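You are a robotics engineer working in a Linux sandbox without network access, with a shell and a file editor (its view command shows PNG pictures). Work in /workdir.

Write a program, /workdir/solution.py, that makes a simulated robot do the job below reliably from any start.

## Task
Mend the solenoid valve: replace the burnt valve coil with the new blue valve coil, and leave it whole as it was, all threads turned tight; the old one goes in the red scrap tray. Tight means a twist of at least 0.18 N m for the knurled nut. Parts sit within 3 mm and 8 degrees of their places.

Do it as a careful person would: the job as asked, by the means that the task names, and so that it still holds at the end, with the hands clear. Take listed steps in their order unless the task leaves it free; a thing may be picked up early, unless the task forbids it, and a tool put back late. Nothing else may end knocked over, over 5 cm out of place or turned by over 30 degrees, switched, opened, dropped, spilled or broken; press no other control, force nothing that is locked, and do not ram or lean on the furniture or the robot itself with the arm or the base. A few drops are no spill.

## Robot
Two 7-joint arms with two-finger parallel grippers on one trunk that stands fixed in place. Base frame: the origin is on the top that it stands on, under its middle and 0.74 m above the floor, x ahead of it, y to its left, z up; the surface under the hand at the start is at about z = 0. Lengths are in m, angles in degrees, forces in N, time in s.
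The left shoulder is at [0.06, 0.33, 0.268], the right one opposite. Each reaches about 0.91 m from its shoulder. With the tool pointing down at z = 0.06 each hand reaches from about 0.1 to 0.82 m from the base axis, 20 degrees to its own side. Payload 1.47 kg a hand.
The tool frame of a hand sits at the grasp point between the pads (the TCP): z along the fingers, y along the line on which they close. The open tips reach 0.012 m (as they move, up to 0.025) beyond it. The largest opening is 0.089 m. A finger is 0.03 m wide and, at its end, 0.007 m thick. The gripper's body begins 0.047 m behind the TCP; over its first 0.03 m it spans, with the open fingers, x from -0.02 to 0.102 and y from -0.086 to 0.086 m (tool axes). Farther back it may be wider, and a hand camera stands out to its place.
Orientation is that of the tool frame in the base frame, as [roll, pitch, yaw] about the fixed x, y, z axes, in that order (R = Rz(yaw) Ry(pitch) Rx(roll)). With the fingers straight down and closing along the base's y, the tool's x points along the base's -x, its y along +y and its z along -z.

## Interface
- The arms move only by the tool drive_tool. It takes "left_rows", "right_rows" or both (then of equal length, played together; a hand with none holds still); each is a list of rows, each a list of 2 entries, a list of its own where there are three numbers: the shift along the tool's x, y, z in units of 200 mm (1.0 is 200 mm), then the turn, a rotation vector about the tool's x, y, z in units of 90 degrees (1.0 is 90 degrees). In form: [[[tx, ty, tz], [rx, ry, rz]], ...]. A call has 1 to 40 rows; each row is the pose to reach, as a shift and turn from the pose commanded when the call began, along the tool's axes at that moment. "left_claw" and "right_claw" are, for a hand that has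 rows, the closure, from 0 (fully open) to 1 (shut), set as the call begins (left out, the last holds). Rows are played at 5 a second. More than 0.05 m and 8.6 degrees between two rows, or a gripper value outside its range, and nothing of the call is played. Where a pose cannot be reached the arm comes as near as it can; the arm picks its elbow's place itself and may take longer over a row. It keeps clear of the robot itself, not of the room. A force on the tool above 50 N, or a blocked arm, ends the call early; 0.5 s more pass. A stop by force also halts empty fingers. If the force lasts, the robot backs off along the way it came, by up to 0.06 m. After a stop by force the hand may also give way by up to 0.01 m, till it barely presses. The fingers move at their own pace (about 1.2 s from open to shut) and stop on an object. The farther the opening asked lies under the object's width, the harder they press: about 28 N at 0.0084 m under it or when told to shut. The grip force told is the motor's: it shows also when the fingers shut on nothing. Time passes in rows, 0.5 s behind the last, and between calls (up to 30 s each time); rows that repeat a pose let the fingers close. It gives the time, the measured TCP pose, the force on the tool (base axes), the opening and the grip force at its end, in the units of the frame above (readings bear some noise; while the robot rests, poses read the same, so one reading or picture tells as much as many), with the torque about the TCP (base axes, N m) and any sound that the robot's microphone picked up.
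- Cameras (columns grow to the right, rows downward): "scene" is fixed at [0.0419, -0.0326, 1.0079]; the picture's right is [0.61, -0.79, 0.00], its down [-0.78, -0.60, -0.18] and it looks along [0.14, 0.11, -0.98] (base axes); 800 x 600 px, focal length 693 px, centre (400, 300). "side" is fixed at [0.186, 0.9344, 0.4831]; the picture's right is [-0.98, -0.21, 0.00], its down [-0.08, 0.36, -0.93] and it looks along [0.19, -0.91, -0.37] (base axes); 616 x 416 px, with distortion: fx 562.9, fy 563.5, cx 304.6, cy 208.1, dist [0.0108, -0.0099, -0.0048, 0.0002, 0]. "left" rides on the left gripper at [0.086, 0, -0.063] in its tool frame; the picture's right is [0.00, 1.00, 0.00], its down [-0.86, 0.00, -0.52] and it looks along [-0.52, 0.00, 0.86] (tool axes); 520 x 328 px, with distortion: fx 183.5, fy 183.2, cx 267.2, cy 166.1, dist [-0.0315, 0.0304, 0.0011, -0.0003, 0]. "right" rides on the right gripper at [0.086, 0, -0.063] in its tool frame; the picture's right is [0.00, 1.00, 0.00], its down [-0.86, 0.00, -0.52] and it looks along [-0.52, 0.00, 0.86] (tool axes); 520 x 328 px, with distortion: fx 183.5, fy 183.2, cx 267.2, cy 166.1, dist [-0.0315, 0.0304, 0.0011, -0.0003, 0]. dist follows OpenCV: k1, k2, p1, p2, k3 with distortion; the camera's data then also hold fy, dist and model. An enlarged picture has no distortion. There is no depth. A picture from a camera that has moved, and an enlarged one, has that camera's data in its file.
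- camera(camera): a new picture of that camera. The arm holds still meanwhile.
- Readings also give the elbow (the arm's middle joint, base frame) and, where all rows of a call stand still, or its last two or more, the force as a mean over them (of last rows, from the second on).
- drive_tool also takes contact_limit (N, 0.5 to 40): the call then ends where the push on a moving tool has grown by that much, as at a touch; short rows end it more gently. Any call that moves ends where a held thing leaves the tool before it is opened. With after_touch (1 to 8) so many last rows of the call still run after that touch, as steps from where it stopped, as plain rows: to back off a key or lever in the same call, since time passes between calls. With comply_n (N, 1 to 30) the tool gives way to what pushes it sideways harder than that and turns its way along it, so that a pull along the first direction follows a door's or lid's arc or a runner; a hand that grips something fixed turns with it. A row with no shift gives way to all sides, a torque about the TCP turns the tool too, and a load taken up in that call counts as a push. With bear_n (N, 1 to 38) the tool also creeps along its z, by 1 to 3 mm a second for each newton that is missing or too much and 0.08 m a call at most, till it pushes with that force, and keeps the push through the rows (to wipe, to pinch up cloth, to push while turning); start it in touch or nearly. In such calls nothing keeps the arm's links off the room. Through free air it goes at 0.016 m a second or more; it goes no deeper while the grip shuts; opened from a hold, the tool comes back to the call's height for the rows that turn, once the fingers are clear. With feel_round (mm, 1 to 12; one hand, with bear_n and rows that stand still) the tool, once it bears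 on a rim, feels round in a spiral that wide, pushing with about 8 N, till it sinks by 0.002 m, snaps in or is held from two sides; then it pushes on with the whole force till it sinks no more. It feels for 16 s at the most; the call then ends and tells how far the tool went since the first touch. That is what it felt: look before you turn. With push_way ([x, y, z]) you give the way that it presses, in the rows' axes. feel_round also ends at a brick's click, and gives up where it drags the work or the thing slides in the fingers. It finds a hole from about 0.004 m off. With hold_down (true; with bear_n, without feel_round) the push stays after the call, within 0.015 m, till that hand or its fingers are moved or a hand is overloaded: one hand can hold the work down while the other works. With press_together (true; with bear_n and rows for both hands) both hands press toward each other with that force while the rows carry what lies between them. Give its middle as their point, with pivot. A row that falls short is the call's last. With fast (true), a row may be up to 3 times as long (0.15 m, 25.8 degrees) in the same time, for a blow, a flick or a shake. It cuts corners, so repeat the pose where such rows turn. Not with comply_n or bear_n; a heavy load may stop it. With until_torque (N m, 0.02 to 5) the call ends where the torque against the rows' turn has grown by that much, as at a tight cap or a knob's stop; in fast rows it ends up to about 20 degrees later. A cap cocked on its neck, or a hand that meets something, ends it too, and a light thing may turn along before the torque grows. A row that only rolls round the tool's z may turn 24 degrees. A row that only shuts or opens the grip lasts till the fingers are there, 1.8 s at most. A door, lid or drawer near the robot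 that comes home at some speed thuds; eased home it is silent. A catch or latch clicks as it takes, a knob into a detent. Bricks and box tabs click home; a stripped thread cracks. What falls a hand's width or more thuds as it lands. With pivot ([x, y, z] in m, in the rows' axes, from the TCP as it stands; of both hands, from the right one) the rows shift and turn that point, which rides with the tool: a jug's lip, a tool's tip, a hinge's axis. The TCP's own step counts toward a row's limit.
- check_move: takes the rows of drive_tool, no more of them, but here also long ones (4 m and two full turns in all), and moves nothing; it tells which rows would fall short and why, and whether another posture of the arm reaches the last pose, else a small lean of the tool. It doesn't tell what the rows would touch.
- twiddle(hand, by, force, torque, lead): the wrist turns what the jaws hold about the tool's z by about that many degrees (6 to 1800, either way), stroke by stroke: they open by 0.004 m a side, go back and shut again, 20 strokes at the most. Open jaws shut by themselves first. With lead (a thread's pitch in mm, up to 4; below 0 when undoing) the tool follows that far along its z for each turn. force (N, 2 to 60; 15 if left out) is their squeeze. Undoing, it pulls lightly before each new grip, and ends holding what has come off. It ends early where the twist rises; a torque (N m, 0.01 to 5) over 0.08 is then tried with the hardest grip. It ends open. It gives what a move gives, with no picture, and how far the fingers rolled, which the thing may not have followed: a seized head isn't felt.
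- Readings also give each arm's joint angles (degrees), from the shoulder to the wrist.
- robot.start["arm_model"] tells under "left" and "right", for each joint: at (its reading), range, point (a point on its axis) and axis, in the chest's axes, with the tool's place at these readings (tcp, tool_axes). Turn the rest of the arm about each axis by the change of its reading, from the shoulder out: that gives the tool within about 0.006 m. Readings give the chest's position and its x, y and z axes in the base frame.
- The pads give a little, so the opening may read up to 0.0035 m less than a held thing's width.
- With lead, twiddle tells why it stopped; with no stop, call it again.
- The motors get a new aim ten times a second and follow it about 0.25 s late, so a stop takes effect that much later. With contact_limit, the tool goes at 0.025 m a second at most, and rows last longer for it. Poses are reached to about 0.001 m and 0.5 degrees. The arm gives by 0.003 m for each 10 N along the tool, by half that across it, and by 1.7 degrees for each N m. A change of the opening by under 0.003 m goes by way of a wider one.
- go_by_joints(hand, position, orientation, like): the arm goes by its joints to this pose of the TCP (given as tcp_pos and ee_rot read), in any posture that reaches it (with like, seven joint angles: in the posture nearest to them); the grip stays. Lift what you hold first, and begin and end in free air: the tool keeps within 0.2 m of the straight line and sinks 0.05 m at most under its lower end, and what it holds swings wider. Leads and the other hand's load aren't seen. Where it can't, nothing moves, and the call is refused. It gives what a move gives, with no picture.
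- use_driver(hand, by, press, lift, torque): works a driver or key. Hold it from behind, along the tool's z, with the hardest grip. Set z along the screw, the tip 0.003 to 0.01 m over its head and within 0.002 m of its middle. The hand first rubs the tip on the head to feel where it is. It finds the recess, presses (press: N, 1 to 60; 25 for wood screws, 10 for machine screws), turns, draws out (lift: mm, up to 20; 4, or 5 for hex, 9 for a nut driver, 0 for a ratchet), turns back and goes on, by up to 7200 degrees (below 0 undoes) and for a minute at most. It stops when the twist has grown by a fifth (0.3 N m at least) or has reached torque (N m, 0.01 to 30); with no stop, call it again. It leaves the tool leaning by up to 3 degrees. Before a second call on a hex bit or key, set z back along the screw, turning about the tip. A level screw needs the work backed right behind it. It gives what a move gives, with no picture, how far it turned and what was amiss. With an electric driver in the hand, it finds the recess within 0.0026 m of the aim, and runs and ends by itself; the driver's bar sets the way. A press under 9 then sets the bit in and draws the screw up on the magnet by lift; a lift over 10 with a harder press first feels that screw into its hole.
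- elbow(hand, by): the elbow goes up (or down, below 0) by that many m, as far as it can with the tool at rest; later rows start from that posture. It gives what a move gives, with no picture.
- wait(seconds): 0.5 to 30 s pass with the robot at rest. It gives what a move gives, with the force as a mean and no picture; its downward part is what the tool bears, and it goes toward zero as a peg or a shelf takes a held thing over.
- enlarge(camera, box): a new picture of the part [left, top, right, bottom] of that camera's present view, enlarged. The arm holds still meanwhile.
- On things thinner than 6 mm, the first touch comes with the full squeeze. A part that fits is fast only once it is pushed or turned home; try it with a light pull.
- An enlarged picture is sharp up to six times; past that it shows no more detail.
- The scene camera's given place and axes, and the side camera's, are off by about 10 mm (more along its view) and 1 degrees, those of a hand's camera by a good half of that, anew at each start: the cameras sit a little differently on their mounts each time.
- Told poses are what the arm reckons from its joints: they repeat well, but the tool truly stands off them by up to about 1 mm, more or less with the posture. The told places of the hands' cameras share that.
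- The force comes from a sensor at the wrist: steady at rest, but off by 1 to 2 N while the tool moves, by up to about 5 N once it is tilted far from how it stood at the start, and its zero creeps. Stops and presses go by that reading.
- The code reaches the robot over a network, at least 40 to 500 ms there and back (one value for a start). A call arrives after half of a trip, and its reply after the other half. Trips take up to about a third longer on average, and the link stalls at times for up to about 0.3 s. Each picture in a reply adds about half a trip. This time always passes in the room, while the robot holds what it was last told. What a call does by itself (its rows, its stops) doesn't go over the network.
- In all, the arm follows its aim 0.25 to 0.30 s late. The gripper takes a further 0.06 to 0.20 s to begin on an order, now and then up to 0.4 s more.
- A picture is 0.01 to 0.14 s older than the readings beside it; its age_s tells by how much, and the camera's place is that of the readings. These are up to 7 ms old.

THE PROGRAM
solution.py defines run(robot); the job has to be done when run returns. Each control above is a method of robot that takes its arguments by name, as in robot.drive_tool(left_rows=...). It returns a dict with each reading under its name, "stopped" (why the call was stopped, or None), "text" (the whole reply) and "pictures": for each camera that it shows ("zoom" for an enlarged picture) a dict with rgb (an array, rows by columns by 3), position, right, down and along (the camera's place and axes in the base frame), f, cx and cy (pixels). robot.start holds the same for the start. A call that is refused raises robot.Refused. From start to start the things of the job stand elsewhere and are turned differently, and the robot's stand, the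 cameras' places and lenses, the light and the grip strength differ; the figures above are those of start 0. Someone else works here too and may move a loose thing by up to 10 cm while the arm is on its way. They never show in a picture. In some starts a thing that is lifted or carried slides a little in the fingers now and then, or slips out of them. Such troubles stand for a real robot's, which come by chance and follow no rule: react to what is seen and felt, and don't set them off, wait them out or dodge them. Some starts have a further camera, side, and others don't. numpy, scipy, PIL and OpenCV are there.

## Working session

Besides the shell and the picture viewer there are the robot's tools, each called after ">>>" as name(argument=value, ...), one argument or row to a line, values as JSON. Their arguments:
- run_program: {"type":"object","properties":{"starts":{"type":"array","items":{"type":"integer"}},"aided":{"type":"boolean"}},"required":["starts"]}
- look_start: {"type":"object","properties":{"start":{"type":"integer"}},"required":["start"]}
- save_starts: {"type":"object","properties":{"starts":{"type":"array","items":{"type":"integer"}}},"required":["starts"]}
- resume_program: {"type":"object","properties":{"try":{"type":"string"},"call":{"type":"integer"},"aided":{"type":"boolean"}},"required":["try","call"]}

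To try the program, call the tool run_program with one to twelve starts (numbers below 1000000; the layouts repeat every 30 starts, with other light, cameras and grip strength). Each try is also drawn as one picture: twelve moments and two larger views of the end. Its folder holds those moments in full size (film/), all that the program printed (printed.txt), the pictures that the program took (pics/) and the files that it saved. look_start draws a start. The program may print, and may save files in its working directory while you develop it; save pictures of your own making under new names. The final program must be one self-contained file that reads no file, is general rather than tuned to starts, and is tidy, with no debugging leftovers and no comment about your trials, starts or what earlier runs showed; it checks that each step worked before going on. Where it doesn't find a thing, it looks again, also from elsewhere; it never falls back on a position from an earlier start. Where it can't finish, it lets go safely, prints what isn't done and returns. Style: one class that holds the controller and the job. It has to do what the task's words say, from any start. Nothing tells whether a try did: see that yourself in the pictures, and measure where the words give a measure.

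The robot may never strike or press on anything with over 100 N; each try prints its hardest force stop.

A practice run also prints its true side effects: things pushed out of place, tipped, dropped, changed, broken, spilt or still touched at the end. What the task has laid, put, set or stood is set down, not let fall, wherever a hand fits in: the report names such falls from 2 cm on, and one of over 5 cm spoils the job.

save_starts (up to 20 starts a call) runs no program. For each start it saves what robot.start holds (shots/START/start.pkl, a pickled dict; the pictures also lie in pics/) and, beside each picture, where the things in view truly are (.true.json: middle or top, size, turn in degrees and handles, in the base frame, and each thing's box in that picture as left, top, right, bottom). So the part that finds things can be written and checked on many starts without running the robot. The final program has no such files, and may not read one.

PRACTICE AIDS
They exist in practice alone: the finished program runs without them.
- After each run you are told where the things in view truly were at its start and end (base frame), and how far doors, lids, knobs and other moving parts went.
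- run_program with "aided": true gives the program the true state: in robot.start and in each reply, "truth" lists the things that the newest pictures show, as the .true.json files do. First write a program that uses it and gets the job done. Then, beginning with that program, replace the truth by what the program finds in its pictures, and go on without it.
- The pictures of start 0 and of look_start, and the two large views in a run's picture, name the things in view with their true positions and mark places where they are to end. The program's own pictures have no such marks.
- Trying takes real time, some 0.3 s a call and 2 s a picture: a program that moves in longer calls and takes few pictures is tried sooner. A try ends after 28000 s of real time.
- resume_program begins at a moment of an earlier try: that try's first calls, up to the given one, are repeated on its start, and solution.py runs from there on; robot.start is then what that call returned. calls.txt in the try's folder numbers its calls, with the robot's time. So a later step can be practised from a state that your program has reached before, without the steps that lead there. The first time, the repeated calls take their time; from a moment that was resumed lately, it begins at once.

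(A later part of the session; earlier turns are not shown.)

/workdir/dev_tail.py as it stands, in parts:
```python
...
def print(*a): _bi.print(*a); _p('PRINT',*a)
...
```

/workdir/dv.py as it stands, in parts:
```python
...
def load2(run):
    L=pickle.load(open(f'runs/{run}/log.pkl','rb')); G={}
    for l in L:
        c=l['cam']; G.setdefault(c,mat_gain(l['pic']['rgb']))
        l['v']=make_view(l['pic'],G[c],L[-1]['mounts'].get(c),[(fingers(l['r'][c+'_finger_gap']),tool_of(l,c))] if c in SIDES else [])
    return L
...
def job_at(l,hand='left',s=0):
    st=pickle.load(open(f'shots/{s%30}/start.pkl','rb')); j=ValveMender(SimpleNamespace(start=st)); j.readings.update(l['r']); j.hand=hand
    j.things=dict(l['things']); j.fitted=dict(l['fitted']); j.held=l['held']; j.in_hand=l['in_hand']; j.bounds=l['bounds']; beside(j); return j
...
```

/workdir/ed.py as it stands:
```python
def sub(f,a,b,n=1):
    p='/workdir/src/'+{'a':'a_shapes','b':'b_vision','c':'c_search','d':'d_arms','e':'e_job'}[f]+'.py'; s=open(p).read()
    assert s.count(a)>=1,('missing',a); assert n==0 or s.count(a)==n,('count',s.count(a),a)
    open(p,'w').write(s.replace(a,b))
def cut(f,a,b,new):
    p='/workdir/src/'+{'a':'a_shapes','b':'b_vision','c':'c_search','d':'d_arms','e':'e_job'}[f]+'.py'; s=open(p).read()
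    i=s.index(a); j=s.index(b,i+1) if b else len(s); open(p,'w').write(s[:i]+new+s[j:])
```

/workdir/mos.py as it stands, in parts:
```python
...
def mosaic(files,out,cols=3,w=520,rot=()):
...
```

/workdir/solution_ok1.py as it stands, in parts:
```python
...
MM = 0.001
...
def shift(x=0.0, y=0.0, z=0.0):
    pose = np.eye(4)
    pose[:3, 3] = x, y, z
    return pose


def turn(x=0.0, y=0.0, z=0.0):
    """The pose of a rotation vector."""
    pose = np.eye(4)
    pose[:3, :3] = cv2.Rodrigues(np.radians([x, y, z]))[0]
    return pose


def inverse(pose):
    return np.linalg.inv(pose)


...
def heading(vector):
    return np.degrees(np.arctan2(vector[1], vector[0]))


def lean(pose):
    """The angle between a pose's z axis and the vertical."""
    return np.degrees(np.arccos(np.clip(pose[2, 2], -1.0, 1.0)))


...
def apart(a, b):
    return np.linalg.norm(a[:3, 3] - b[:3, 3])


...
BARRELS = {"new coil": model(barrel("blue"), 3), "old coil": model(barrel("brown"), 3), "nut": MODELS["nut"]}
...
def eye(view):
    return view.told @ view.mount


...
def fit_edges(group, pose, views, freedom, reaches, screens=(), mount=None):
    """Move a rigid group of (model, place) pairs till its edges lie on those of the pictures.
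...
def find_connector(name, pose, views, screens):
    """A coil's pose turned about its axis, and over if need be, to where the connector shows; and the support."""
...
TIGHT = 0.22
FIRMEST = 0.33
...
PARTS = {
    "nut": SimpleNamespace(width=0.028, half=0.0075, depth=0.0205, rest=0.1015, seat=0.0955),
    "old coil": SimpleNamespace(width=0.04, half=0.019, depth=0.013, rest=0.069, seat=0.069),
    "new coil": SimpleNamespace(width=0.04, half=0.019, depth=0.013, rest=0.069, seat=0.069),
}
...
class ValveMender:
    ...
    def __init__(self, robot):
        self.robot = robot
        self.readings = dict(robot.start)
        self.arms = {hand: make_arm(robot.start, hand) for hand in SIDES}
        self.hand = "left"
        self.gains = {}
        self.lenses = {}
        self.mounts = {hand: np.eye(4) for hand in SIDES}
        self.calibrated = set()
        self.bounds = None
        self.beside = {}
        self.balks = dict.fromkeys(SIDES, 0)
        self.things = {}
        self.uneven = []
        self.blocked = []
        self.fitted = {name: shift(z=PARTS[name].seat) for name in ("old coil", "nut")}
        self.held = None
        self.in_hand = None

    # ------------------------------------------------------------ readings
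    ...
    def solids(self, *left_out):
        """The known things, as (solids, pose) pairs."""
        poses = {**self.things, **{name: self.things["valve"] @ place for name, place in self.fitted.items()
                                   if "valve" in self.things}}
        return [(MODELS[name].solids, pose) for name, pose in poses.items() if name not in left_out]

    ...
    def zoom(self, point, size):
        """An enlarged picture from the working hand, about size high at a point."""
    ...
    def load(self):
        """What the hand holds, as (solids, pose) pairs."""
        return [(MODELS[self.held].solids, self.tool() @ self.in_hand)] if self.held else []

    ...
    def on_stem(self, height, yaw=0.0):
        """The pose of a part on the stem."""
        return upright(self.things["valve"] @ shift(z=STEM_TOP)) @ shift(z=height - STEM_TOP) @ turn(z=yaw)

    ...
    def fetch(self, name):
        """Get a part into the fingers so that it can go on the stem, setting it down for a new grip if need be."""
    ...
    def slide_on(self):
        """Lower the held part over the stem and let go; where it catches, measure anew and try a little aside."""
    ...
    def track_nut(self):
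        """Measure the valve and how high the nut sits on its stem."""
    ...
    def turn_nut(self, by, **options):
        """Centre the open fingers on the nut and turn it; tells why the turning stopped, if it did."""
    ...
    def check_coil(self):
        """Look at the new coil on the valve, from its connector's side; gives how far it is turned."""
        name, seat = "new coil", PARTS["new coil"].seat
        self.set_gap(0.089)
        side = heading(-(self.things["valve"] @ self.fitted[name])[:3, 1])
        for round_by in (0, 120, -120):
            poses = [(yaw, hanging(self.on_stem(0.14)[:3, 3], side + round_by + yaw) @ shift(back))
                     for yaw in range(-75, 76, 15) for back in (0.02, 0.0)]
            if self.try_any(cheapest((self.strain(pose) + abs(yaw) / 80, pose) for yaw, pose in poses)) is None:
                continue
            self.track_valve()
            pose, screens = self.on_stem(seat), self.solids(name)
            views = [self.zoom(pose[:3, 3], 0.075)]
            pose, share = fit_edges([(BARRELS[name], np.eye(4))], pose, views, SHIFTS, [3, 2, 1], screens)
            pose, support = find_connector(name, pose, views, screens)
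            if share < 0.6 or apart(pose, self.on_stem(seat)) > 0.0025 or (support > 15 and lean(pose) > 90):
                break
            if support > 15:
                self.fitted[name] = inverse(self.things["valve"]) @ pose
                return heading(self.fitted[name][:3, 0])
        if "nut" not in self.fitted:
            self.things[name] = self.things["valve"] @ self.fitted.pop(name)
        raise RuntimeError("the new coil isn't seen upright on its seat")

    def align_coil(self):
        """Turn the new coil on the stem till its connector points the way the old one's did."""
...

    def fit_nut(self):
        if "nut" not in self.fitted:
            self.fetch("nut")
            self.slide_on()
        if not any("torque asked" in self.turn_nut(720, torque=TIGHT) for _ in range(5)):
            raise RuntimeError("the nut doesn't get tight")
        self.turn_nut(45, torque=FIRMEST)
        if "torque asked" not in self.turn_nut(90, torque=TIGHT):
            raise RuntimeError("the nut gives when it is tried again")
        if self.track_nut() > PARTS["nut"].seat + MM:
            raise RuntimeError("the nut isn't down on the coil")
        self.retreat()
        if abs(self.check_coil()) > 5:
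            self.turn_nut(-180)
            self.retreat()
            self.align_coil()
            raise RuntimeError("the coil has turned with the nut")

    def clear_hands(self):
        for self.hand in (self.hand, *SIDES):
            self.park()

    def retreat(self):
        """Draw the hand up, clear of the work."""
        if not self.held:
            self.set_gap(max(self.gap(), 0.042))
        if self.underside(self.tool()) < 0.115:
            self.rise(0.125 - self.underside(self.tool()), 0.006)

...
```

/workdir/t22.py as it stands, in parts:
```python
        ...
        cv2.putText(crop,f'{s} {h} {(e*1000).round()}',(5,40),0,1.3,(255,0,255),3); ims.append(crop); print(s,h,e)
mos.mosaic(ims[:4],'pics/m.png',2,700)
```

>>> run_program(
  starts=[121,131],
  aided=true,
)

```text
start 121: the program ran to its end; ended at 646 s after 213 calls; force stops 0; side effects: none; picture: runs/023_start121/film.png
truly, at the start (base frame, m): solenoid valve middle [0.153, 0.032, 0.049], turned -82.0 degrees; blue valve coil middle [0.227, 0.295, 0.019], turned -84.0 degrees; knurled nut middle [0.153, 0.032, 0.095], turned -82.0 degrees; burnt valve coil middle [0.149, 0.031, 0.069], turned -82.0 degrees; red scrap tray top [0.159, -0.143, 0.004], turned 83.0 degrees; valve leaflet middle [0.458, 0.087, 0.133], turned -87.0 degrees; spares board middle [0.174, 0.232, 0.005], turned -102.0 degrees
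truly, at the end (base frame, m): solenoid valve middle [0.153, 0.033, 0.049], turned -83.0 degrees; blue valve coil middle [0.149, 0.033, 0.069], turned -83.0 degrees; knurled nut middle [0.153, 0.033, 0.095], turned -113.0 degrees; burnt valve coil middle [0.155, -0.136, 0.023], turned -180.0 degrees; red scrap tray top [0.159, -0.143, 0.004], turned 83.0 degrees
The valve is mended.

start 131: the program ran to its end; ended at 740 s after 273 calls; force stops 0; side effects: none; picture: runs/023_start131/film.png
truly, at the start (base frame, m): solenoid valve middle [0.158, 0.04, 0.049], turned -114.0 degrees; blue valve coil middle [0.229, 0.215, 0.019], turned 71.0 degrees; knurled nut middle [0.158, 0.04, 0.095], turned -114.0 degrees; burnt valve coil middle [0.155, 0.042, 0.069], turned -114.0 degrees; valve leaflet middle [0.59, 0.146, 0.133], turned -97.0 degrees; spares board middle [0.305, 0.198, 0.005], turned -96.0 degrees; red scrap tray middle [0.281, -0.19, 0.015], turned -116.0 degrees
truly, at the end (base frame, m): solenoid valve middle [0.159, 0.041, 0.049], turned -114.0 degrees; blue valve coil middle [0.155, 0.042, 0.069], turned -114.0 degrees; knurled nut middle [0.159, 0.041, 0.095], turned 168.0 degrees; burnt valve coil middle [0.277, -0.188, 0.023], turned -119.0 degrees; red scrap tray top [0.281, -0.19, 0.004], turned 64.0 degrees; red scrap tray middle [0.281, -0.19, 0.015], turned -116.0 degrees; spares board middle [0.305, 0.198, 0.005], turned -96.0 degrees
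fit_new_coil: the new coil isn't in the fingers
The valve is mended.
```

```bash
cd /workdir; for r in runs/023_* runs/018_* runs/017_*; do [ -f $r/out.txt ] && { echo "$r $(grep '= calibrate' $r/out.txt | tail -1 | sed 's/ *= calibrate None//')"; awk '/^ *check_coil/{c=1; s=""} c&&/~ /{gsub(/^ *~ /,""); sub(/ TRUE.*/,""); sub(/fit_edges /,""); sub(/find_connector new coil/,"conn"); s=s" "$0} /= check_coil/{c=0; last=s} END{print "   " last}' $r/out.txt | sed 's/^ *valve ([^)]*)//'; }; done 2>/dev/null | cut -c1-220
```

```text
runs/023_start121  mount [  5.16   2.27 -11.37] [0.13 0.15 0.29]
 valve (<153.4 33.6 -0.1 y-82.4 l0.1>,0.9528) new coil (<152.7 33.1 71.0 y-82.4 l0.0>,0.8315) conn (<152.7 33.1 71.0 y-82.4 l0.0>,64.56)
runs/023_start131  mount [-1.5   3.51  5.18] [-0.57  0.22  0.29]
 valve (<157.6 40.8 -0.4 y-114.0 l0.1>,0.9803) new coil (<156.8 40.9 70.3 y-114.0 l0.0>,0.8636) conn (<156.8 40.9 70.3 y-114.0 l0.0>,54.9)
runs/018_start100  mount [-3.39 -5.17  4.76] [-0.06 -0.36 -0.98]
 valve (<186.4 98.9 0.4 y-120.6 l0.4>,0.9706) new coil (<186.0 99.0 70.4 y-120.6 l0.0>,0.9681) conn (<186.0 99.0 70.4 y-120.6 l0.0>,52.98)
runs/018_start104  mount [ 6.7   1.11 -3.99] [0.14 0.18 0.53]
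 valve (<316.7 29.7 -0.6 y-119.7 l0.1>,0.9703) new coil (<316.7 29.6 69.7 y-119.7 l0.0>,0.9457) conn (<316.7 29.6 69.7 y-119.7 l0.0>,63.34)
runs/018_start105  mount [-4.27 -0.41  4.2 ] [ 0.23 -0.11 -0.14]
 valve (<268.6 130.1 -0.3 y-94.3 l0.1>,0.9819) new coil (<268.7 130.0 69.8 y-94.3 l0.0>,0.9247) conn (<268.7 130.0 69.8 y-94.3 l0.0>,56.05)
runs/018_start106  mount [-0.05  2.92  0.87] [-0.58  0.23  0.7 ]
 valve (<261.7 195.8 -0.4 y-89.0 l0.1>,0.9581) new coil (<261.5 195.5 70.3 y-89.0 l0.0>,0.8864) conn (<261.5 195.5 70.3 y-89.0 l0.0>,60.44)
runs/018_start109  mount [-0.34 -3.13  6.38] [-0.47  0.28 -0.17]
 valve (<280.5 163.7 -0.3 y-120.6 l0.1>,0.9684) new coil (<280.7 163.6 69.8 y-120.6 l0.0>,0.9574) conn (<280.7 163.6 69.8 y-120.6 l0.0>,64.18)
runs/018_start113  mount [5.16 0.4  6.54] [-0.15 -0.19 -0.17]
 valve (<348.4 143.7 -0.1 y-99.9 l0.1>,0.9794) new coil (<348.0 144.2 70.2 y-99.9 l0.0>,0.9032) conn (<348.0 144.2 70.2 y-99.9 l0.0>,64.15)
runs/018_start114  mount [-2.85  1.05 -1.79] [-0.12 -0.21 -0.33]
 valve (<293.9 54.6 0.1 y-126.0 l0.1>,0.9625) new coil (<293.0 55.1 70.8 y-126.0 l0.0>,0.9043) conn (<293.0 55.1 70.8 y-125.0 l0.0>,41.51)
runs/018_start115  mount [-0.53  7.46 -6.11] [-0.34 -0.25  0.21]
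 valve (<351.3 92.7 -0.1 y-95.7 l0.1>,0.9912) new coil (<350.7 92.6 70.7 y-95.7 l0.0>,0.9341) conn (<350.7 92.6 70.7 y-96.7 l0.0>,48.36)
runs/018_start118  mount [ 0.59 -7.49 -6.01] [0.07 0.02 0.38]
 valve (<236.3 60.7 -0.1 y-84.2 l0.1>,0.9707) new coil (<236.3 60.3 70.1 y-84.2 l0.0>,0.9574) conn (<236.3 60.3 70.1 y-85.2 l0.0>,47.17)
runs/018_start90  mount [-1.84  1.56 -9.66] [ 0.13 -0.05  0.15]
 valve (<185.8 76.8 -0.1 y-104.8 l0.1>,0.9534) new coil (<185.4 77.2 70.4 y-104.8 l0.0>,0.9032) conn (<185.4 77.2 70.4 y-104.8 l0.0>,53.89)
runs/018_start95  mount [-1.16 -3.97  9.1 ] [ 0.11  0.21 -0.18]
 valve (<338.5 128.7 -0.1 y-96.1 l0.2>,0.9882) new coil (<338.5 129.1 70.0 y-96.1 l0.0>,0.9677) conn (<338.5 129.1 70.0 y-96.1 l0.0>,43.38)
runs/018_start99  mount [0.15 4.33 2.38] [-0.59 -0.38  0.24]
 valve (<244.3 198.2 -0.5 y-107.4 l0.1>,0.986) new coil (<244.1 198.6 70.2 y-107.4 l0.0>,0.875) conn (<244.1 198.6 70.2 y-106.4 l0.0>,74.42)
runs/017_start101  mount [2.57 5.01 5.41] [-0.31 -0.19 -0.3 ]
 valve (<156.4 40.1 -0.4 y-113.9 l0.2>,0.9804) new coil (<155.5 40.8 70.4 y-113.9 l0.0>,0.8966) conn (<155.5 40.8 70.4 y-113.9 l0.0>,65.18)
runs/017_start102  mount [0.87 5.13 6.12] [-0.14 -0.26 -0.48]
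 valve (<191.2 76.8 -0.4 y-45.5 l0.1>,0.9618) new coil (<190.8 76.2 70.1 y-45.5 l0.0>,0.9239) conn (<190.8 76.2 70.1 y-45.5 l0.0>,49.32)
runs/017_start104  mount [ 6.76  1.13 -4.2 ] [0.13 0.14 0.65]
   
runs/017_start107  mount [-6.48  5.47  8.26] [-0.04  0.5  -0.6 ]
 valve (<272.9 65.5 -0.3 y-68.0 l0.1>,0.9798) new coil (<273.0 64.9 70.4 y-68.0 l0.0>,0.9457) conn (<273.0 64.9 70.4 y-69.0 l0.0>,54.2)
runs/017_start110  mount [ 2.86  1.13 -2.59] [-0.48 -0.24  0.6 ]
 valve (<286.8 -17.2 0.3 y-93.0 l0.3>,0.9765) new coil (<286.2 -16.9 70.4 y-93.0 l0.0>,0.9239) conn (<286.2 -16.9 70.4 y-93.0 l0.0>,50.69)
runs/017_start112  mount [-0.77 -9.57 -0.36] [ 0.02  0.82 -0.33]
 valve (<183.0 164.7 -0.3 y-52.3 l0.1>,0.9708) new coil (<182.7 164.3 69.8 y-52.3 l0.0>,0.9579) conn (<182.7 164.3 69.8 y-52.3 l0.0>,49.37)
runs/017_start93  mount [ -1.18  -1.98 -11.85] [-0.2  -0.23 -0.56]
 valve (<390.7 174.4 0.3 y-81.7 l0.1>,0.9678) new coil (<390.0 174.4 70.7 y-81.7 l0.0>,0.883) conn (<390.0 174.4 70.7 y-81.7 l0.0>,61.25)
runs/017_start95  mount [-0.84 -3.97  9.06] [0.11 0.11 0.01]
   
runs/017_start96  mount [-2.77  5.09  6.21] [-0.02  0.42  0.05]
 valve (<339.7 192.7 -0.1 y-111.6 l0.2>,0.9797) new coil (<339.3 192.6 70.1 y-111.6 l0.0>,0.9457) conn (<339.3 192.6 70.1 y-111.6 l0.0>,48.35)
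runs/017_start97  mount [ 1.73  9.07 -5.97] [-0.39 -0.11  0.12]
 valve (<237.9 193.7 -0.4 y-117.1 l0.1>,0.971) new coil (<237.7 193.6 70.7 y-117.1 l0.0>,0.8636) conn (<237.7 193.6 70.7 y-116.1 l0.0>,48.4)
runs/017_start98  mount [-0.99 -4.88 -3.61] [-0.05 -0.01 -0.08]
 valve (<313.3 -50.4 -0.3 y-84.1 l0.1>,0.976) new coil (<312.6 -50.8 70.2 y-84.1 l0.0>,0.9368) conn (<312.6 -50.8 70.2 y-84.1 l0.0>,54.31)
runs/017_start99  mount [0.03 4.34 2.37] [-0.59 -0.33  0.18]
   
```

```bash
cd /workdir && cat src/b_vision.py; cat runs/022_start121/pics/452_zoom.json; head -3 runs/022_start121/calls.txt
```

```text
# ---------------------------------------------------------------- pictures

MAT = np.array([0.72, 1.0, 0.82], np.float32)

# Hue, saturation and brightness ranges, in pictures balanced so that the green mat has the colour MAT.
COLOURS = {
    "green": ((120, 165), (0.16, 0.6), (0.2, 9)),
    "red": ((-15, 12), (0.45, 1), (0.2, 9)),
    "wood": ((30, 62), (0.2, 0.46), (0.55, 9)),
    "brass": ((36, 64), (0.44, 1), (0.2, 9)),
    "brown": ((10, 36), (0.35, 1), (0.1, 0.9)),
    "blue": ((205, 245), (0.4, 1), (0.12, 9)),
    "slate": ((-20, 340), (0, 0.2), (0.3, 1.6)),
    "dark": ((-20, 340), (0, 0.2), (0.1, 0.8)),
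    "steel": ((-20, 340), (0, 0.15), (0.5, 9)),
    "cap": ((-20, 340), (0, 0.16), (0.2, 9)),
}

# The mix of red, green and blue that falls where one leaves a face of that colour; zeros for any change.
CONTRAST = {
    "red": (0.7, -0.7, 0), "wood": (1, -0.5, -0.5), "brass": (0.7, 0, -0.7), "blue": (0, -0.7, 0.7),
    "slate": (0.5, -1.2, 0.7), "paper": (1, -1, 0), "brown": (0, 0, 0), "steel": (0, 0, 0), "cap": (0, 0, 0),
}


def mat_gain(rgb):
    """The factors for red, green and blue that bring the mat in a picture to its standard colour."""
    image = cv2.blur(rgb.astype(np.float32), (5, 5))
    hue, saturation, _ = cv2.split(cv2.cvtColor(image, cv2.COLOR_RGB2HSV))
    mat = (hue > 90) & (hue < 180) & (saturation > 0.18)
    return MAT / np.median(image[mat], axis=0) if mat.mean() > 0.01 else np.full(3, 1 / 128, np.float32)


def make_view(picture, gain, mount=None, screens=()):
    """A balanced picture with its camera.

    mount corrects the camera's told pose; screens are (solids, pose) pairs that may hide things.
    """
    told = shift(*picture["position"])
    told[:3, :3] = Rotation.from_matrix(np.c_[picture["right"], picture["down"], picture["along"]]).as_matrix()
    image = cv2.GaussianBlur(picture["rgb"].astype(np.float32) * gain, (0, 0), 0.8)
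    return SimpleNamespace(image=image, told=told, mount=np.eye(4) if mount is None else mount,
                           focus=np.array([picture["f"], picture.get("fy", picture["f"])]),
                           centre=np.array([picture["cx"], picture["cy"]]) - 0.5,
                           distortion=picture.get("dist"), screens=list(screens), masks={})


def eye(view):
    return view.told @ view.mount


def project(view, points):
    """Pixels of points; those behind or far beside the camera fall outside the picture."""
    local = apply(inverse(eye(view)), points)
    plane = np.clip(local[..., :2] / np.maximum(local[..., 2:], 1e-4), -9, 9)
    if view.distortion is not None:
        k1, k2, p1, p2, k3 = view.distortion
        square = (plane ** 2).sum(axis=-1, keepdims=True)
        radial = 1 + np.minimum(square, 3) * (k1 + np.minimum(square, 3) * (k2 + square * k3))
        plane = plane * (radial + 2 * plane @ np.array([[p2], [p1]])) + square * [p2, p1]
    return plane * view.focus + view.centre


def on_level(view, pixels, height):
    """Where the rays through pixels meet a level plane."""
    plane = (np.asarray(pixels, float) - view.centre) / view.focus
    if view.distortion is not None:
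        plane = cv2.undistortPoints(plane[:, None], np.eye(3), np.array(view.distortion, float))[:, 0]
    camera = eye(view)
    rays = np.c_[plane, np.ones(len(plane))] @ camera[:3, :3].T
    return camera[:3, 3] + rays * (height - camera[2, 3]) / np.minimum(rays[:, 2:], -1e-3)


def read(image, pixels, outside=0.0):
    """The picture's values at pixels, interpolated."""
    flat = pixels.reshape(-1, 2).astype(np.float32)
    grid = np.pad(flat, ((0, 1024 - len(flat) % 1024), (0, 0))).reshape(-1, 1024, 2)
    values = cv2.remap(image, grid, None, cv2.INTER_LINEAR, borderValue=(outside,) * 4)
    return values.reshape((-1,) + image.shape[2:])[:len(flat)].reshape(pixels.shape[:-1] + image.shape[2:])


def mask(view, colour):
    """1 where the picture has a colour, else 0."""
    if colour not in view.masks:
        hsv = cv2.cvtColor(view.image, cv2.COLOR_RGB2HSV)
        hsv[..., 0] = (hsv[..., 0] + 20) % 360 - 20
        low, high = np.transpose(COLOURS[colour])
        view.masks[colour] = ((hsv >= low) & (hsv <= high)).all(axis=2).astype(np.float32)
    return view.masks[colour]


# ---------------------------------------------------------------- fitting models to pictures

def visible_edges(shape, pose, view, screens):
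    """The numbers of the edge samples that a camera sees, their points, tangents and outward ways."""
    edges, camera = shape.edges, eye(view)[:3, 3]
    toward = unit(apply(inverse(pose), camera) - edges.point)
    outline = (edges.beyond * toward).sum(axis=1) <= 0
    index = np.flatnonzero(((edges.normal * toward).sum(axis=1) > 0) & (edges.border | outline))
    points = apply(pose, edges.point[index])
    free = np.ones(len(index), bool)
    for solids, at in [(shape.solids, pose), *screens, *view.screens]:
        free &= ~crosses(solids, at, points, camera)
    for solid in shape.solids:
        if solid.colours[0] not in ("", "steel"):
            backed = crosses([solid], pose, points, 2 * points - camera) & outline[index]
            free &= ~(backed & (edges.colour[index] == solid.colours[0]))
    index, points = index[free], points[free]
    tangents = edges.tangent[index] @ pose[:3, :3].T
    return index, points, tangents, unit(np.cross(tangents, camera - points))


def measure_edges(shape, pose, view, reach, screens=()):
    """For each visible edge sample, how far outward the picture shows its edge, and how clearly."""
    index, points, tangents, outward = visible_edges(shape, pose, view, screens)
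    pixel = apart(pose, eye(view)) / view.focus[0]
    step = max(reach / 12, pixel / 2)
    across = np.arange(-14, 15)[:, None, None] * step * outward[:, None, None]
    along = np.arange(-2, 3)[:, None] * max(pixel, 0.3 * MM) * tangents[:, None, None]
    profile = read(view.image, project(view, points[:, None, None] + across + along), np.nan).mean(axis=2)
    inside = np.isfinite(profile[:, 10:19]).all(axis=(1, 2)) & (shape.edges.size[index] > 2 * reach)
    fall = np.nan_to_num(profile[:, :-2] - profile[:, 2:]) * max(1.0, 2 * pixel / step)
    contrast = np.array([CONTRAST[colour] for colour in shape.edges.colour[index]]).reshape(-1, 1, 3)
    strength = np.where(contrast.any(axis=2), (fall * contrast).sum(axis=2), 0.3 * np.linalg.norm(fall, axis=2))
    left, middle, right = strength[:, :-2], strength[:, 1:-1], strength[:, 2:]
    peaks = np.where((middle >= left) & (middle >= right), middle, 0)
    best = (np.arange(len(index)), (peaks * np.exp(-(np.arange(-12, 13) / 10) ** 2)).argmax(axis=1))
    between = 0.5 * (right - left)[best] / np.maximum((2 * middle - left - right)[best], 1e-6)
    weight = np.clip((peaks[best] - 0.025) / 0.05, 0, 1)
    offset = (best[1] - 12 + np.clip(between, -0.5, 0.5)) * step
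    return SimpleNamespace(index=index[inside], point=points[inside], outward=outward[inside],
                           offset=offset[inside], weight=weight[inside], pixel=pixel)


# Which shifts along the base's axes, and which turns about its own, a thing is free to make.
FREE = (1, 1, 1, 1, 1, 1)
FLAT = (1, 1, 0, 0, 0, 1)
FIRM = (1, 1, 0, 1, 1, 1)
LEVEL = (1, 1, 1, 0, 0, 1)
ROUND = (1, 1, 1, 1, 1, 0)
SPIN = (0, 0, 0, 0, 0, 1)
SHIFTS = (1, 1, 1, 0, 0, 0)


def fit_edges(group, pose, views, freedom, reaches, screens=(), mount=None):
    """Move a rigid group of (model, place) pairs till its edges lie on those of the pictures.

    freedom tells which shifts and turns are free; reaches are the search widths in mm, round by
    round. A mount that the views share is fitted too, in place. Gives the pose and the share of
    the edges that were met.
    """
    for reach in reaches:
        rows, offsets, weights, grains = [], [], [], []
        around = [*screens, *((shape.solids, pose @ place) for shape, place in group)]
        for view, (shape, place) in itertools.product(views, group):
            seen = measure_edges(shape, pose @ place, view, reach * MM, around)
            camera = eye(view)
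            way = seen.outward @ camera[:3, :3]
            of_thing = np.c_[seen.outward, np.cross(seen.point - pose[:3, 3], seen.outward) @ pose[:3, :3]] * freedom
            of_camera = -np.c_[way, np.cross(apply(inverse(camera), seen.point), way)] * (view.mount is mount)
            rows.append(np.c_[of_thing, of_camera])
            offsets.append(seen.offset)
            weights.append(seen.weight)
            grains.append(np.full(len(seen.offset), 0.15 * MM + 0.5 * seen.pixel))
        rows, offsets, weights, grains = map(np.concatenate, (rows, offsets, weights, grains))
        damping = np.diag(np.repeat([0.01, 0.1, 0.002, 0.003], 3) ** -2.0)
        change, drift = np.zeros(12), np.zeros(12)
        if mount is not None:
            drift[6:] = *mount[:3, 3], *np.radians(rotation_vector(mount))
        for share in (0.6, 0.3, 0.15, 0.1):
            scale = np.maximum(grains, share * reach * MM)
            trust = weights / scale ** 2 / (1 + ((offsets - rows @ change) / (2 * scale)) ** 2) ** 2
            change = np.linalg.solve((rows.T * trust) @ rows + damping, (rows.T * trust) @ offsets - damping @ drift)
        pose = shift(*change[:3]) @ pose @ turn(*np.degrees(change[3:6]))
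        if mount is not None:
            mount[:] = mount @ shift(*change[6:9]) @ turn(*np.degrees(change[9:]))
    met = (weights > 0.1) & (np.abs(offsets - rows @ change) < 3 * grains)
    return pose, met.sum() / max(len(met), 40 * len(views))

{"position": [0.088, -0.0187, 0.2032], "right": [-0.6265, 0.7794, -0.0049], "down": [0.6647, 0.5376, 0.5188], "along": [0.407, 0.3218, -0.8548], "f": 740.4, "cx": 282.9, "cy": 161.6, "age_s": 0.1}1 2.3 s drive_tool
2 4.0 s drive_tool
3 4.2 s camera
```

```bash
cd /workdir && cat > t23.py <<'E'
from dv import *
import sys,os
for r in sorted(glob.glob('runs/023_*')+glob.glob('runs/018_*'))[::-1][:10]:
    L=load2(r[5:]); o=r[5:]
    for l in L:
        if l['tag'].split('/')[-1]!='check_coil': continue
        j=job_at(l,l['cam'],int(r.split('start')[1])); P=j.on_stem(0.069)
        for dz in (0,-0.003):
            p,s=fit_edges([(BARRELS['new coil'],np.eye(4))],shift(z=dz)@P,[l['v']],(0,0,1,0,0,0),[3,2,1],j.solids('new coil'))
            o+=' %.1f/%.2f'%((p[2,3]-P[2,3])*1000,s)
            if not dz:
                q,u=find_connector('new coil',p,[l['v']],j.solids('new coil')); o+=' y%.1f l%.0f u%.0f'%(heading((inverse(P)@q)[:3,0]),lean(q),u)
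        o+=' |'
    print(o)
E
python3 t23.py
```

```text
023_start131 0.2/0.87 y1.0 l0 u57 0.1/0.87 | -0.1/0.83 y1.0 l0 u53 -0.1/0.83 |
023_start121 0.5/0.85 y0.0 l0 u75 0.5/0.85 | -0.2/0.83 y1.0 l0 u68 -0.2/0.83 |
018_start99 1.4/0.95 y4.0 l0 u66 1.4/0.96 | 1.1/0.90 y-0.0 l0 u62 1.1/0.90 | 1.4/0.89 y1.0 l0 u57 1.4/0.89 |
018_start95 1.3/0.95 y-0.0 l0 u50 1.3/0.95 | 1.4/0.95 y-0.0 l0 u51 1.4/0.95 |
018_start90 0.9/0.91 y-0.0 l0 u56 0.9/0.91 | 1.0/0.91 y-0.0 l0 u54 1.0/0.91 |
018_start118 1.0/0.94 y0.0 l0 u41 1.0/0.94 | 1.0/0.94 y-0.0 l0 u40 1.0/0.94 |
018_start115 0.9/0.94 y0.0 l0 u37 0.9/0.94 | 1.1/0.92 y-1.0 l0 u42 1.1/0.92 |
018_start114 0.3/0.92 y1.0 l0 u51 0.3/0.92 | 0.3/0.91 y1.0 l0 u46 0.4/0.91 |
018_start113 0.3/0.93 y-1.0 l0 u56 0.3/0.94 | 0.9/0.90 y-1.0 l0 u59 0.9/0.90 |
018_start109 1.3/0.95 y-0.0 l0 u41 1.3/0.95 | 1.4/0.95 y1.0 l0 u52 1.4/0.95 |
```

View /workdir/runs/022_start131/film.png

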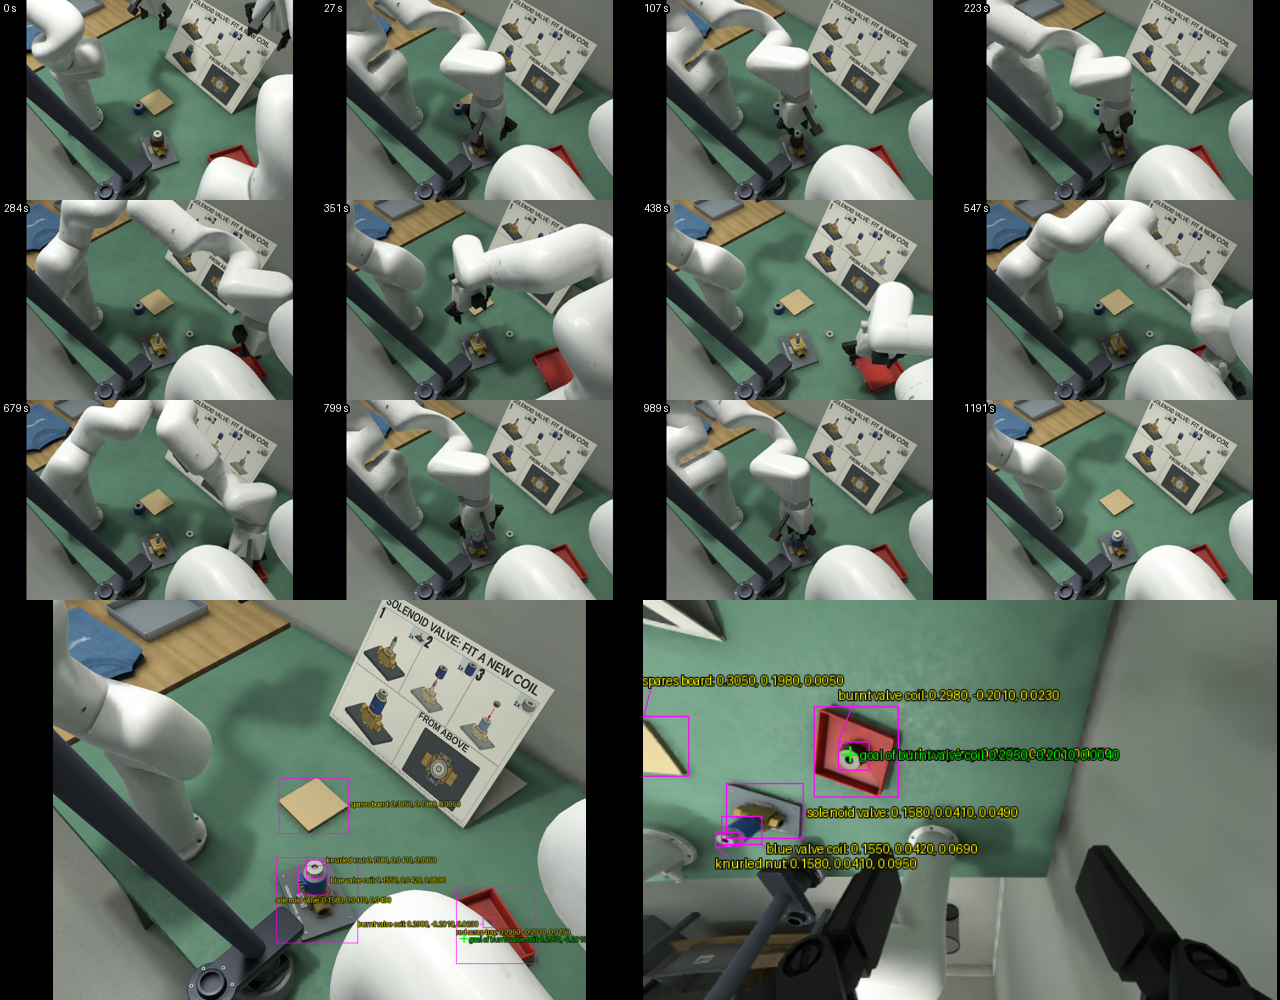

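```bash
cd /workdir && cat > fp.py <<'E'
# fp.py run t0 t1 every cols w : pictures of a final-build run
import glob,json,cv2,mos,sys,numpy as np
r,t0,t1,ev,cols,w=sys.argv[1],*map(int,sys.argv[2:])
fs=sorted(glob.glob(f'runs/{r}/pics/*zoom.png'))
calls=[l.split() for l in open(f'runs/{r}/calls.txt') if l.split()[0].isdigit()]
en=[i for i,c in enumerate(calls) if c[3]=='enlarge']; ims=[]; o=''
for i,c in enumerate(calls):
    if not t0<float(c[1])<t1: continue
    if c[3]=='enlarge':
        f=fs[en.index(i)]; d=json.load(open(f[:-3]+'json')); im=cv2.imread(f)
        cv2.putText(im,f"{c[0]} {c[1]} {[round(x*100) for x in d['position']]}",(5,30),0,1,(0,255,255),2); ims.append(im); o+=f' Z{c[0]}'
    else: o+=' '+c[3][:2]+('!' if len(c)>4 else '')
print(o); mos.mosaic(ims[::ev],'pics/m.png',cols,w)
E
python3 fp.py 022_start131 260 720 1 8 230
```

```text
 dr go go Z70 Z71 go ch dr Z75 dr dr dr Z79 go wa dr dr go Z85 go Z87 go Z89 ca go Z92 go Z94 go Z96 go ch dr Z100 dr dr dr Z104 go wa dr dr go go ca go Z113 Z114 go Z116 Z117 go Z119 Z120 go Z122 Z123 go Z125 go Z127 go Z129 ca go Z132 go Z134 go go go Z138 go ch go ch go ch go ch go ch go ch wa dr go Z154 go Z156 go Z158 go go ch go ch go ch go ch go ch go ch wa dr go Z175 go Z177 go Z179 go go ch go ch go ch go ch go ch go ch wa dr go dr go Z198 go Z200 go Z202 go go ch dr Z207 dr dr dr Z211 wa dr go go Z216 dr dr dr dr dr go Z223 go Z225 go Z227 go ch dr Z231 dr dr dr wa dr dr go Z239 go Z241 go Z243 ca go Z246 go Z248 go Z250 go ch dr Z254 dr dr dr Z258 go go go ca go ca Z265 dr dr dr dr Z270 dr go Z273 go Z275 go Z277 go ch dr Z281 wa dr dr go Z286 go Z288
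```

View /workdir/pics/m.png

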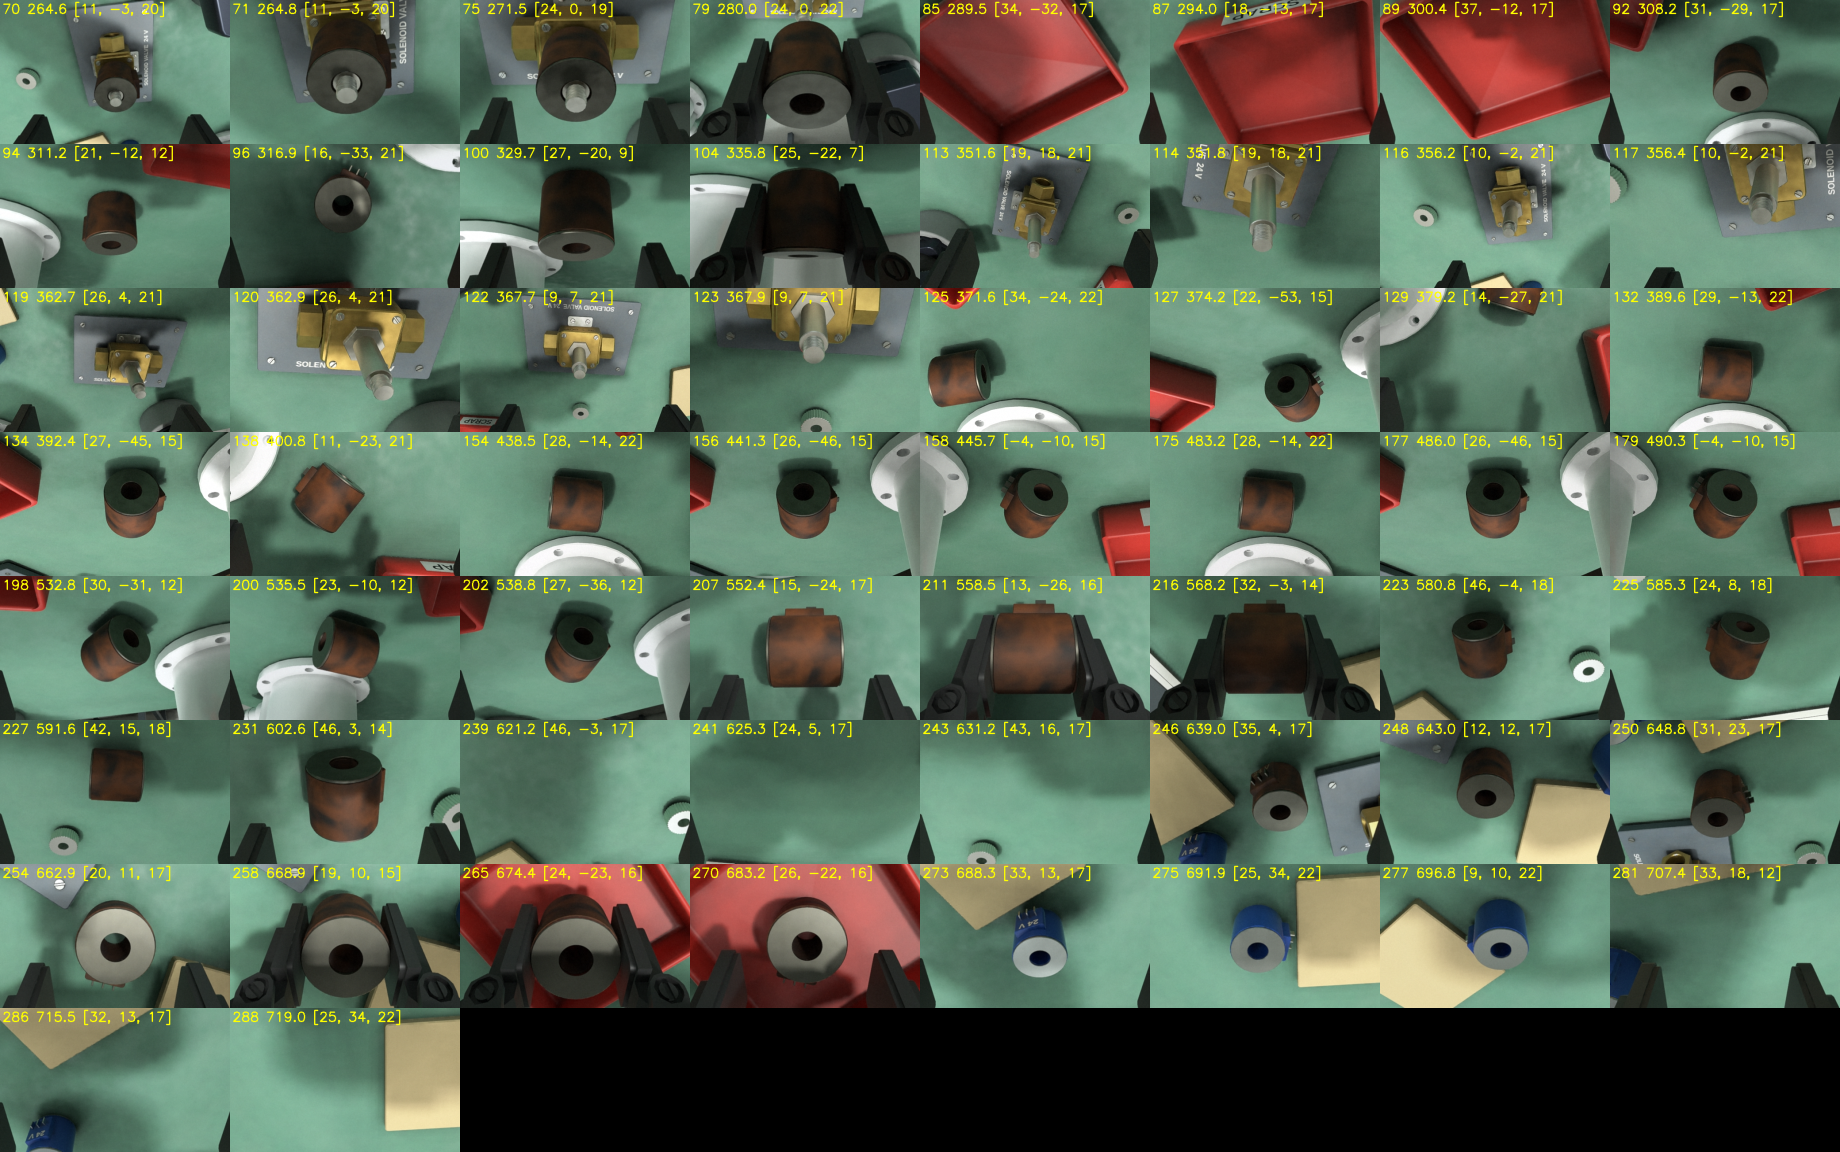

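```bash
cd /workdir && python3 - <<'E'
from ed import *
sub('e','''            if share < 0.6 or apart(pose, self.on_stem(seat)) > 0.0025 or (support > 15 and lean(pose) > 90):
                break
            if support > 15:
                self.fitted[name] = inverse(self.things["valve"]) @ pose
                return heading(self.fitted[name][:3, 0])
''','''            if share > 0.6 and support > 15 and apart(pose, self.on_stem(seat)) < 0.004:
                if lean(pose) > 90:
                    break
                yaw = heading((inverse(self.things["valve"]) @ pose)[:3, 0])
                self.fitted[name] = shift(z=seat) @ turn(z=yaw)
                return yaw
''')
cut('e','    def fit_nut(self):','    def clear_hands(self):','''    def tighten_nut(self):
        """Run the nut down, nip it up, and try that it holds."""
        if not any("torque asked" in self.turn_nut(720, torque=TIGHT) for _ in range(5)):
            raise RuntimeError("the nut doesn't get tight")
        self.turn_nut(45, torque=FIRMEST)
        if "torque asked" not in self.turn_nut(90, torque=TIGHT):
            raise RuntimeError("the nut gives when it is tried again")
        if self.track_nut() > PARTS["nut"].seat + MM:
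            raise RuntimeError("the nut isn't down on the coil")
        self.tight = True

    def fit_nut(self):
        if "nut" not in self.fitted:
            self.fetch("nut")
            self.slide_on()
        if not self.tight:
            self.tighten_nut()
        self.retreat()
        if abs(self.check_coil()) > 5:
            self.tight = False
            self.turn_nut(-180)
            self.retreat()
            self.align_coil()
            raise RuntimeError("the coil has turned with the nut")

''')
sub('e','''        self.held = None
        self.in_hand = None
''','''        self.tight = False
        self.held = None
        self.in_hand = None
''')
E
for r in runs/023_* runs/021_* runs/018_* runs/017_*; do [ -f $r/out.txt ] && echo "$r $(grep '= track_nut' $r/out.txt | head -2 | awk '{printf $3" "}') .. $(grep '= track_nut' $r/out.txt | tail -3 | awk '{printf $3" "}') minshare $(grep -B4 '= track_nut' $r/out.txt | awk '/fit_edges nut/{split($0,a,">,"); s=a[2]+0; if(s>m)m=s} /= track_nut/{print m; m=0}' | sort -n | head -1)"; done
```

```text
runs/023_start121 0.09548 0.09575  .. 0.09557 0.09579 0.09583  minshare 0.9524
runs/023_start131 0.09563 0.09591  .. 0.09605 0.09585 0.09602  minshare 0.9878
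runs/021_start61 0.09561 0.09585  .. 0.09554 0.09594 0.096  minshare 0.9881
runs/021_start63 0.09586 0.09606  .. 0.09996 0.1017 0.1017  minshare 1
runs/021_start64 0.09556 0.09593  .. 0.09963 0.1015 0.1018  minshare 0.9881
runs/021_start65 0.0954 0.09579  .. 0.09978 0.1015 0.1016  minshare 0.9756
runs/021_start70 0.09556 0.09576  .. 0.09978 0.1016 0.1017  minshare 1
runs/021_start73 0.09547 0.09572  .. 0.09971 0.1014 0.1016  minshare 0.9881
runs/021_start75 0.09577 0.09601  .. 0.09592 0.09591 0.09595  minshare 0.4167
runs/021_start86 0.09543 0.09593  .. 0.09981 0.1013 0.1018  minshare 0.9881
runs/018_start100 0.0953 0.09604  .. 0.09551 0.09594 0.09596  minshare 0.9756
runs/018_start104 0.09545 0.09594  .. 0.09533 0.09585 0.09588  minshare 0.9524
runs/018_start105 0.09554 0.09598  .. 0.0954 0.09567 0.09592  minshare 0.9756
runs/018_start106 0.09554 0.09582  .. 0.09605 0.09581 0.09589  minshare 0.9756
runs/018_start109 0.09569 0.09584  .. 0.09572 0.09601 0.09584  minshare 0.9881
runs/018_start113 0.09534 0.09584  .. 0.09561 0.09571 0.09575  minshare 0.9756
runs/018_start114 0.0955 0.09564  .. 0.09578 0.0959 0.09583  minshare 0.9878
runs/018_start115 0.09551 0.09577  .. 0.09556 0.09585 0.09581  minshare 0.9634
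runs/018_start118 0.09549 0.09579  .. 0.09538 0.09578 0.09575  minshare 0.9762
runs/018_start90 0.09573 0.09601  .. 0.09554 0.09603 0.09601  minshare 0.9512
runs/018_start95 0.09568 0.09594  .. 0.09593 0.09606 0.09583  minshare 0.9762
runs/018_start99 0.09545 0.09595  .. 0.09575 0.09599 0.09587  minshare 0.9756
runs/017_start101 0.09531 0.09575  .. 0.09537 0.09577 0.09587  minshare 0.9634
runs/017_start102 0.09547 0.09587  .. 0.09585 0.09584 0.09602  minshare 0.9756
runs/017_start104 0.09553 0.09593  .. 0.09994 0.1016 0.1017  minshare 0.9878
runs/017_start107 0.09561 0.09591  .. 0.09572 0.0959 0.09616  minshare 0.9762
runs/017_start110 0.09546 0.09566  .. 0.09531 0.09594 0.09594  minshare 0.9878
runs/017_start112 0.09561 0.09598  .. 0.09565 0.09604 0.09597  minshare 0.9762
runs/017_start93 0.09552 0.09587  .. 0.09605 0.09566 0.09585  minshare 0.9756
runs/017_start95 0.09562 0.09596  .. 0.0997 0.1015 0.1016  minshare 0.9878
runs/017_start96 0.09556 0.09568  .. 0.09556 0.09573 0.09589  minshare 0.9756
runs/017_start97 0.09542 0.09561  .. 0.09574 0.09586 0.0958  minshare 0.9762
runs/017_start98 0.09557 0.09585  .. 0.09556 0.0959 0.09617  minshare 0.9524
runs/017_start99 0.0955 0.09585  .. 0.09977 0.1016 0.1016  minshare 0.9634
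```

```bash
cd /workdir && grep -l "old coil isn't in the fingers" runs/*/printed.txt; for r in $(grep -l "old coil isn't in the fingers" runs/*/out.txt); do echo "$r: $(grep -E "PRINT scrap|grip old coil|= find .*|set_down 0.004" $r | sed 's/^ *//' | head -8 | cut -c1-60 | tr '\n' ';')"; done; python3 fp.py 022_start149 235 330 1 6 300
```

```text
runs/011_start39/printed.txt
runs/012_start39/printed.txt
runs/018_start115/printed.txt
runs/022_start131/printed.txt
runs/022_start149/printed.txt
runs/011_start39/out.txt: grip old coil <244.2 196.2 68.7 y-107.1 l0.0> .;PRINT scrap_old_coil: the old coil isn't in the fingers;grip old coil <241.8 197.7 43.7 y-16.9 l82.6> .;PRINT scrap_old_coil: the old coil can't be reached;PRINT scrap_old_coil: a move fell short: out of reach;grip old coil <243.0 197.0 69.5 y62.2 l2.0v> .;
runs/012_start39/out.txt: grip old coil <243.3 197.3 68.2 y-107.2 l0.0> .;PRINT scrap_old_coil: the old coil didn't come to rest where;PRINT scrap_old_coil: the old coil didn't come to rest where;PRINT scrap_old_coil: the old coil didn't come to rest where;PRINT scrap_old_coil: the old coil didn't come to rest where;PRINT scrap_old_coil: the old coil didn't come to rest where;PRINT scrap_old_coil: the old coil didn't come to rest where;PRINT scrap_old_coil: the old coil isn't in the fingers;
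runs/018_start115/out.txt: grip old coil <351.4 92.6 68.6 y-95.9 l0.0> .;PRINT scrap_old_coil: the old coil isn't in the fingers;= find <351.3 92.1 69.4 y-96.5 l0.1> ;grip old coil <351.3 92.1 69.4 y-96.5 l0.1> .;set_down 0.004;= find <228.2 136.0 19.1 y142.0 l0.1> ;= find <263.8 80.4 19.3 y-107.7 l0.0v> ;= find <383.3 -64.8 25.6 y-89.5 l69.8> ;
 tw dr Z59 go go Z62 dr dr dr dr dr go go Z70 Z71 go ch dr Z75 dr dr dr wa dr dr go Z83 go Z85 go Z87 go ch dr Z91 dr dr dr Z95 go go ca Z99 dr dr dr dr Z104
```

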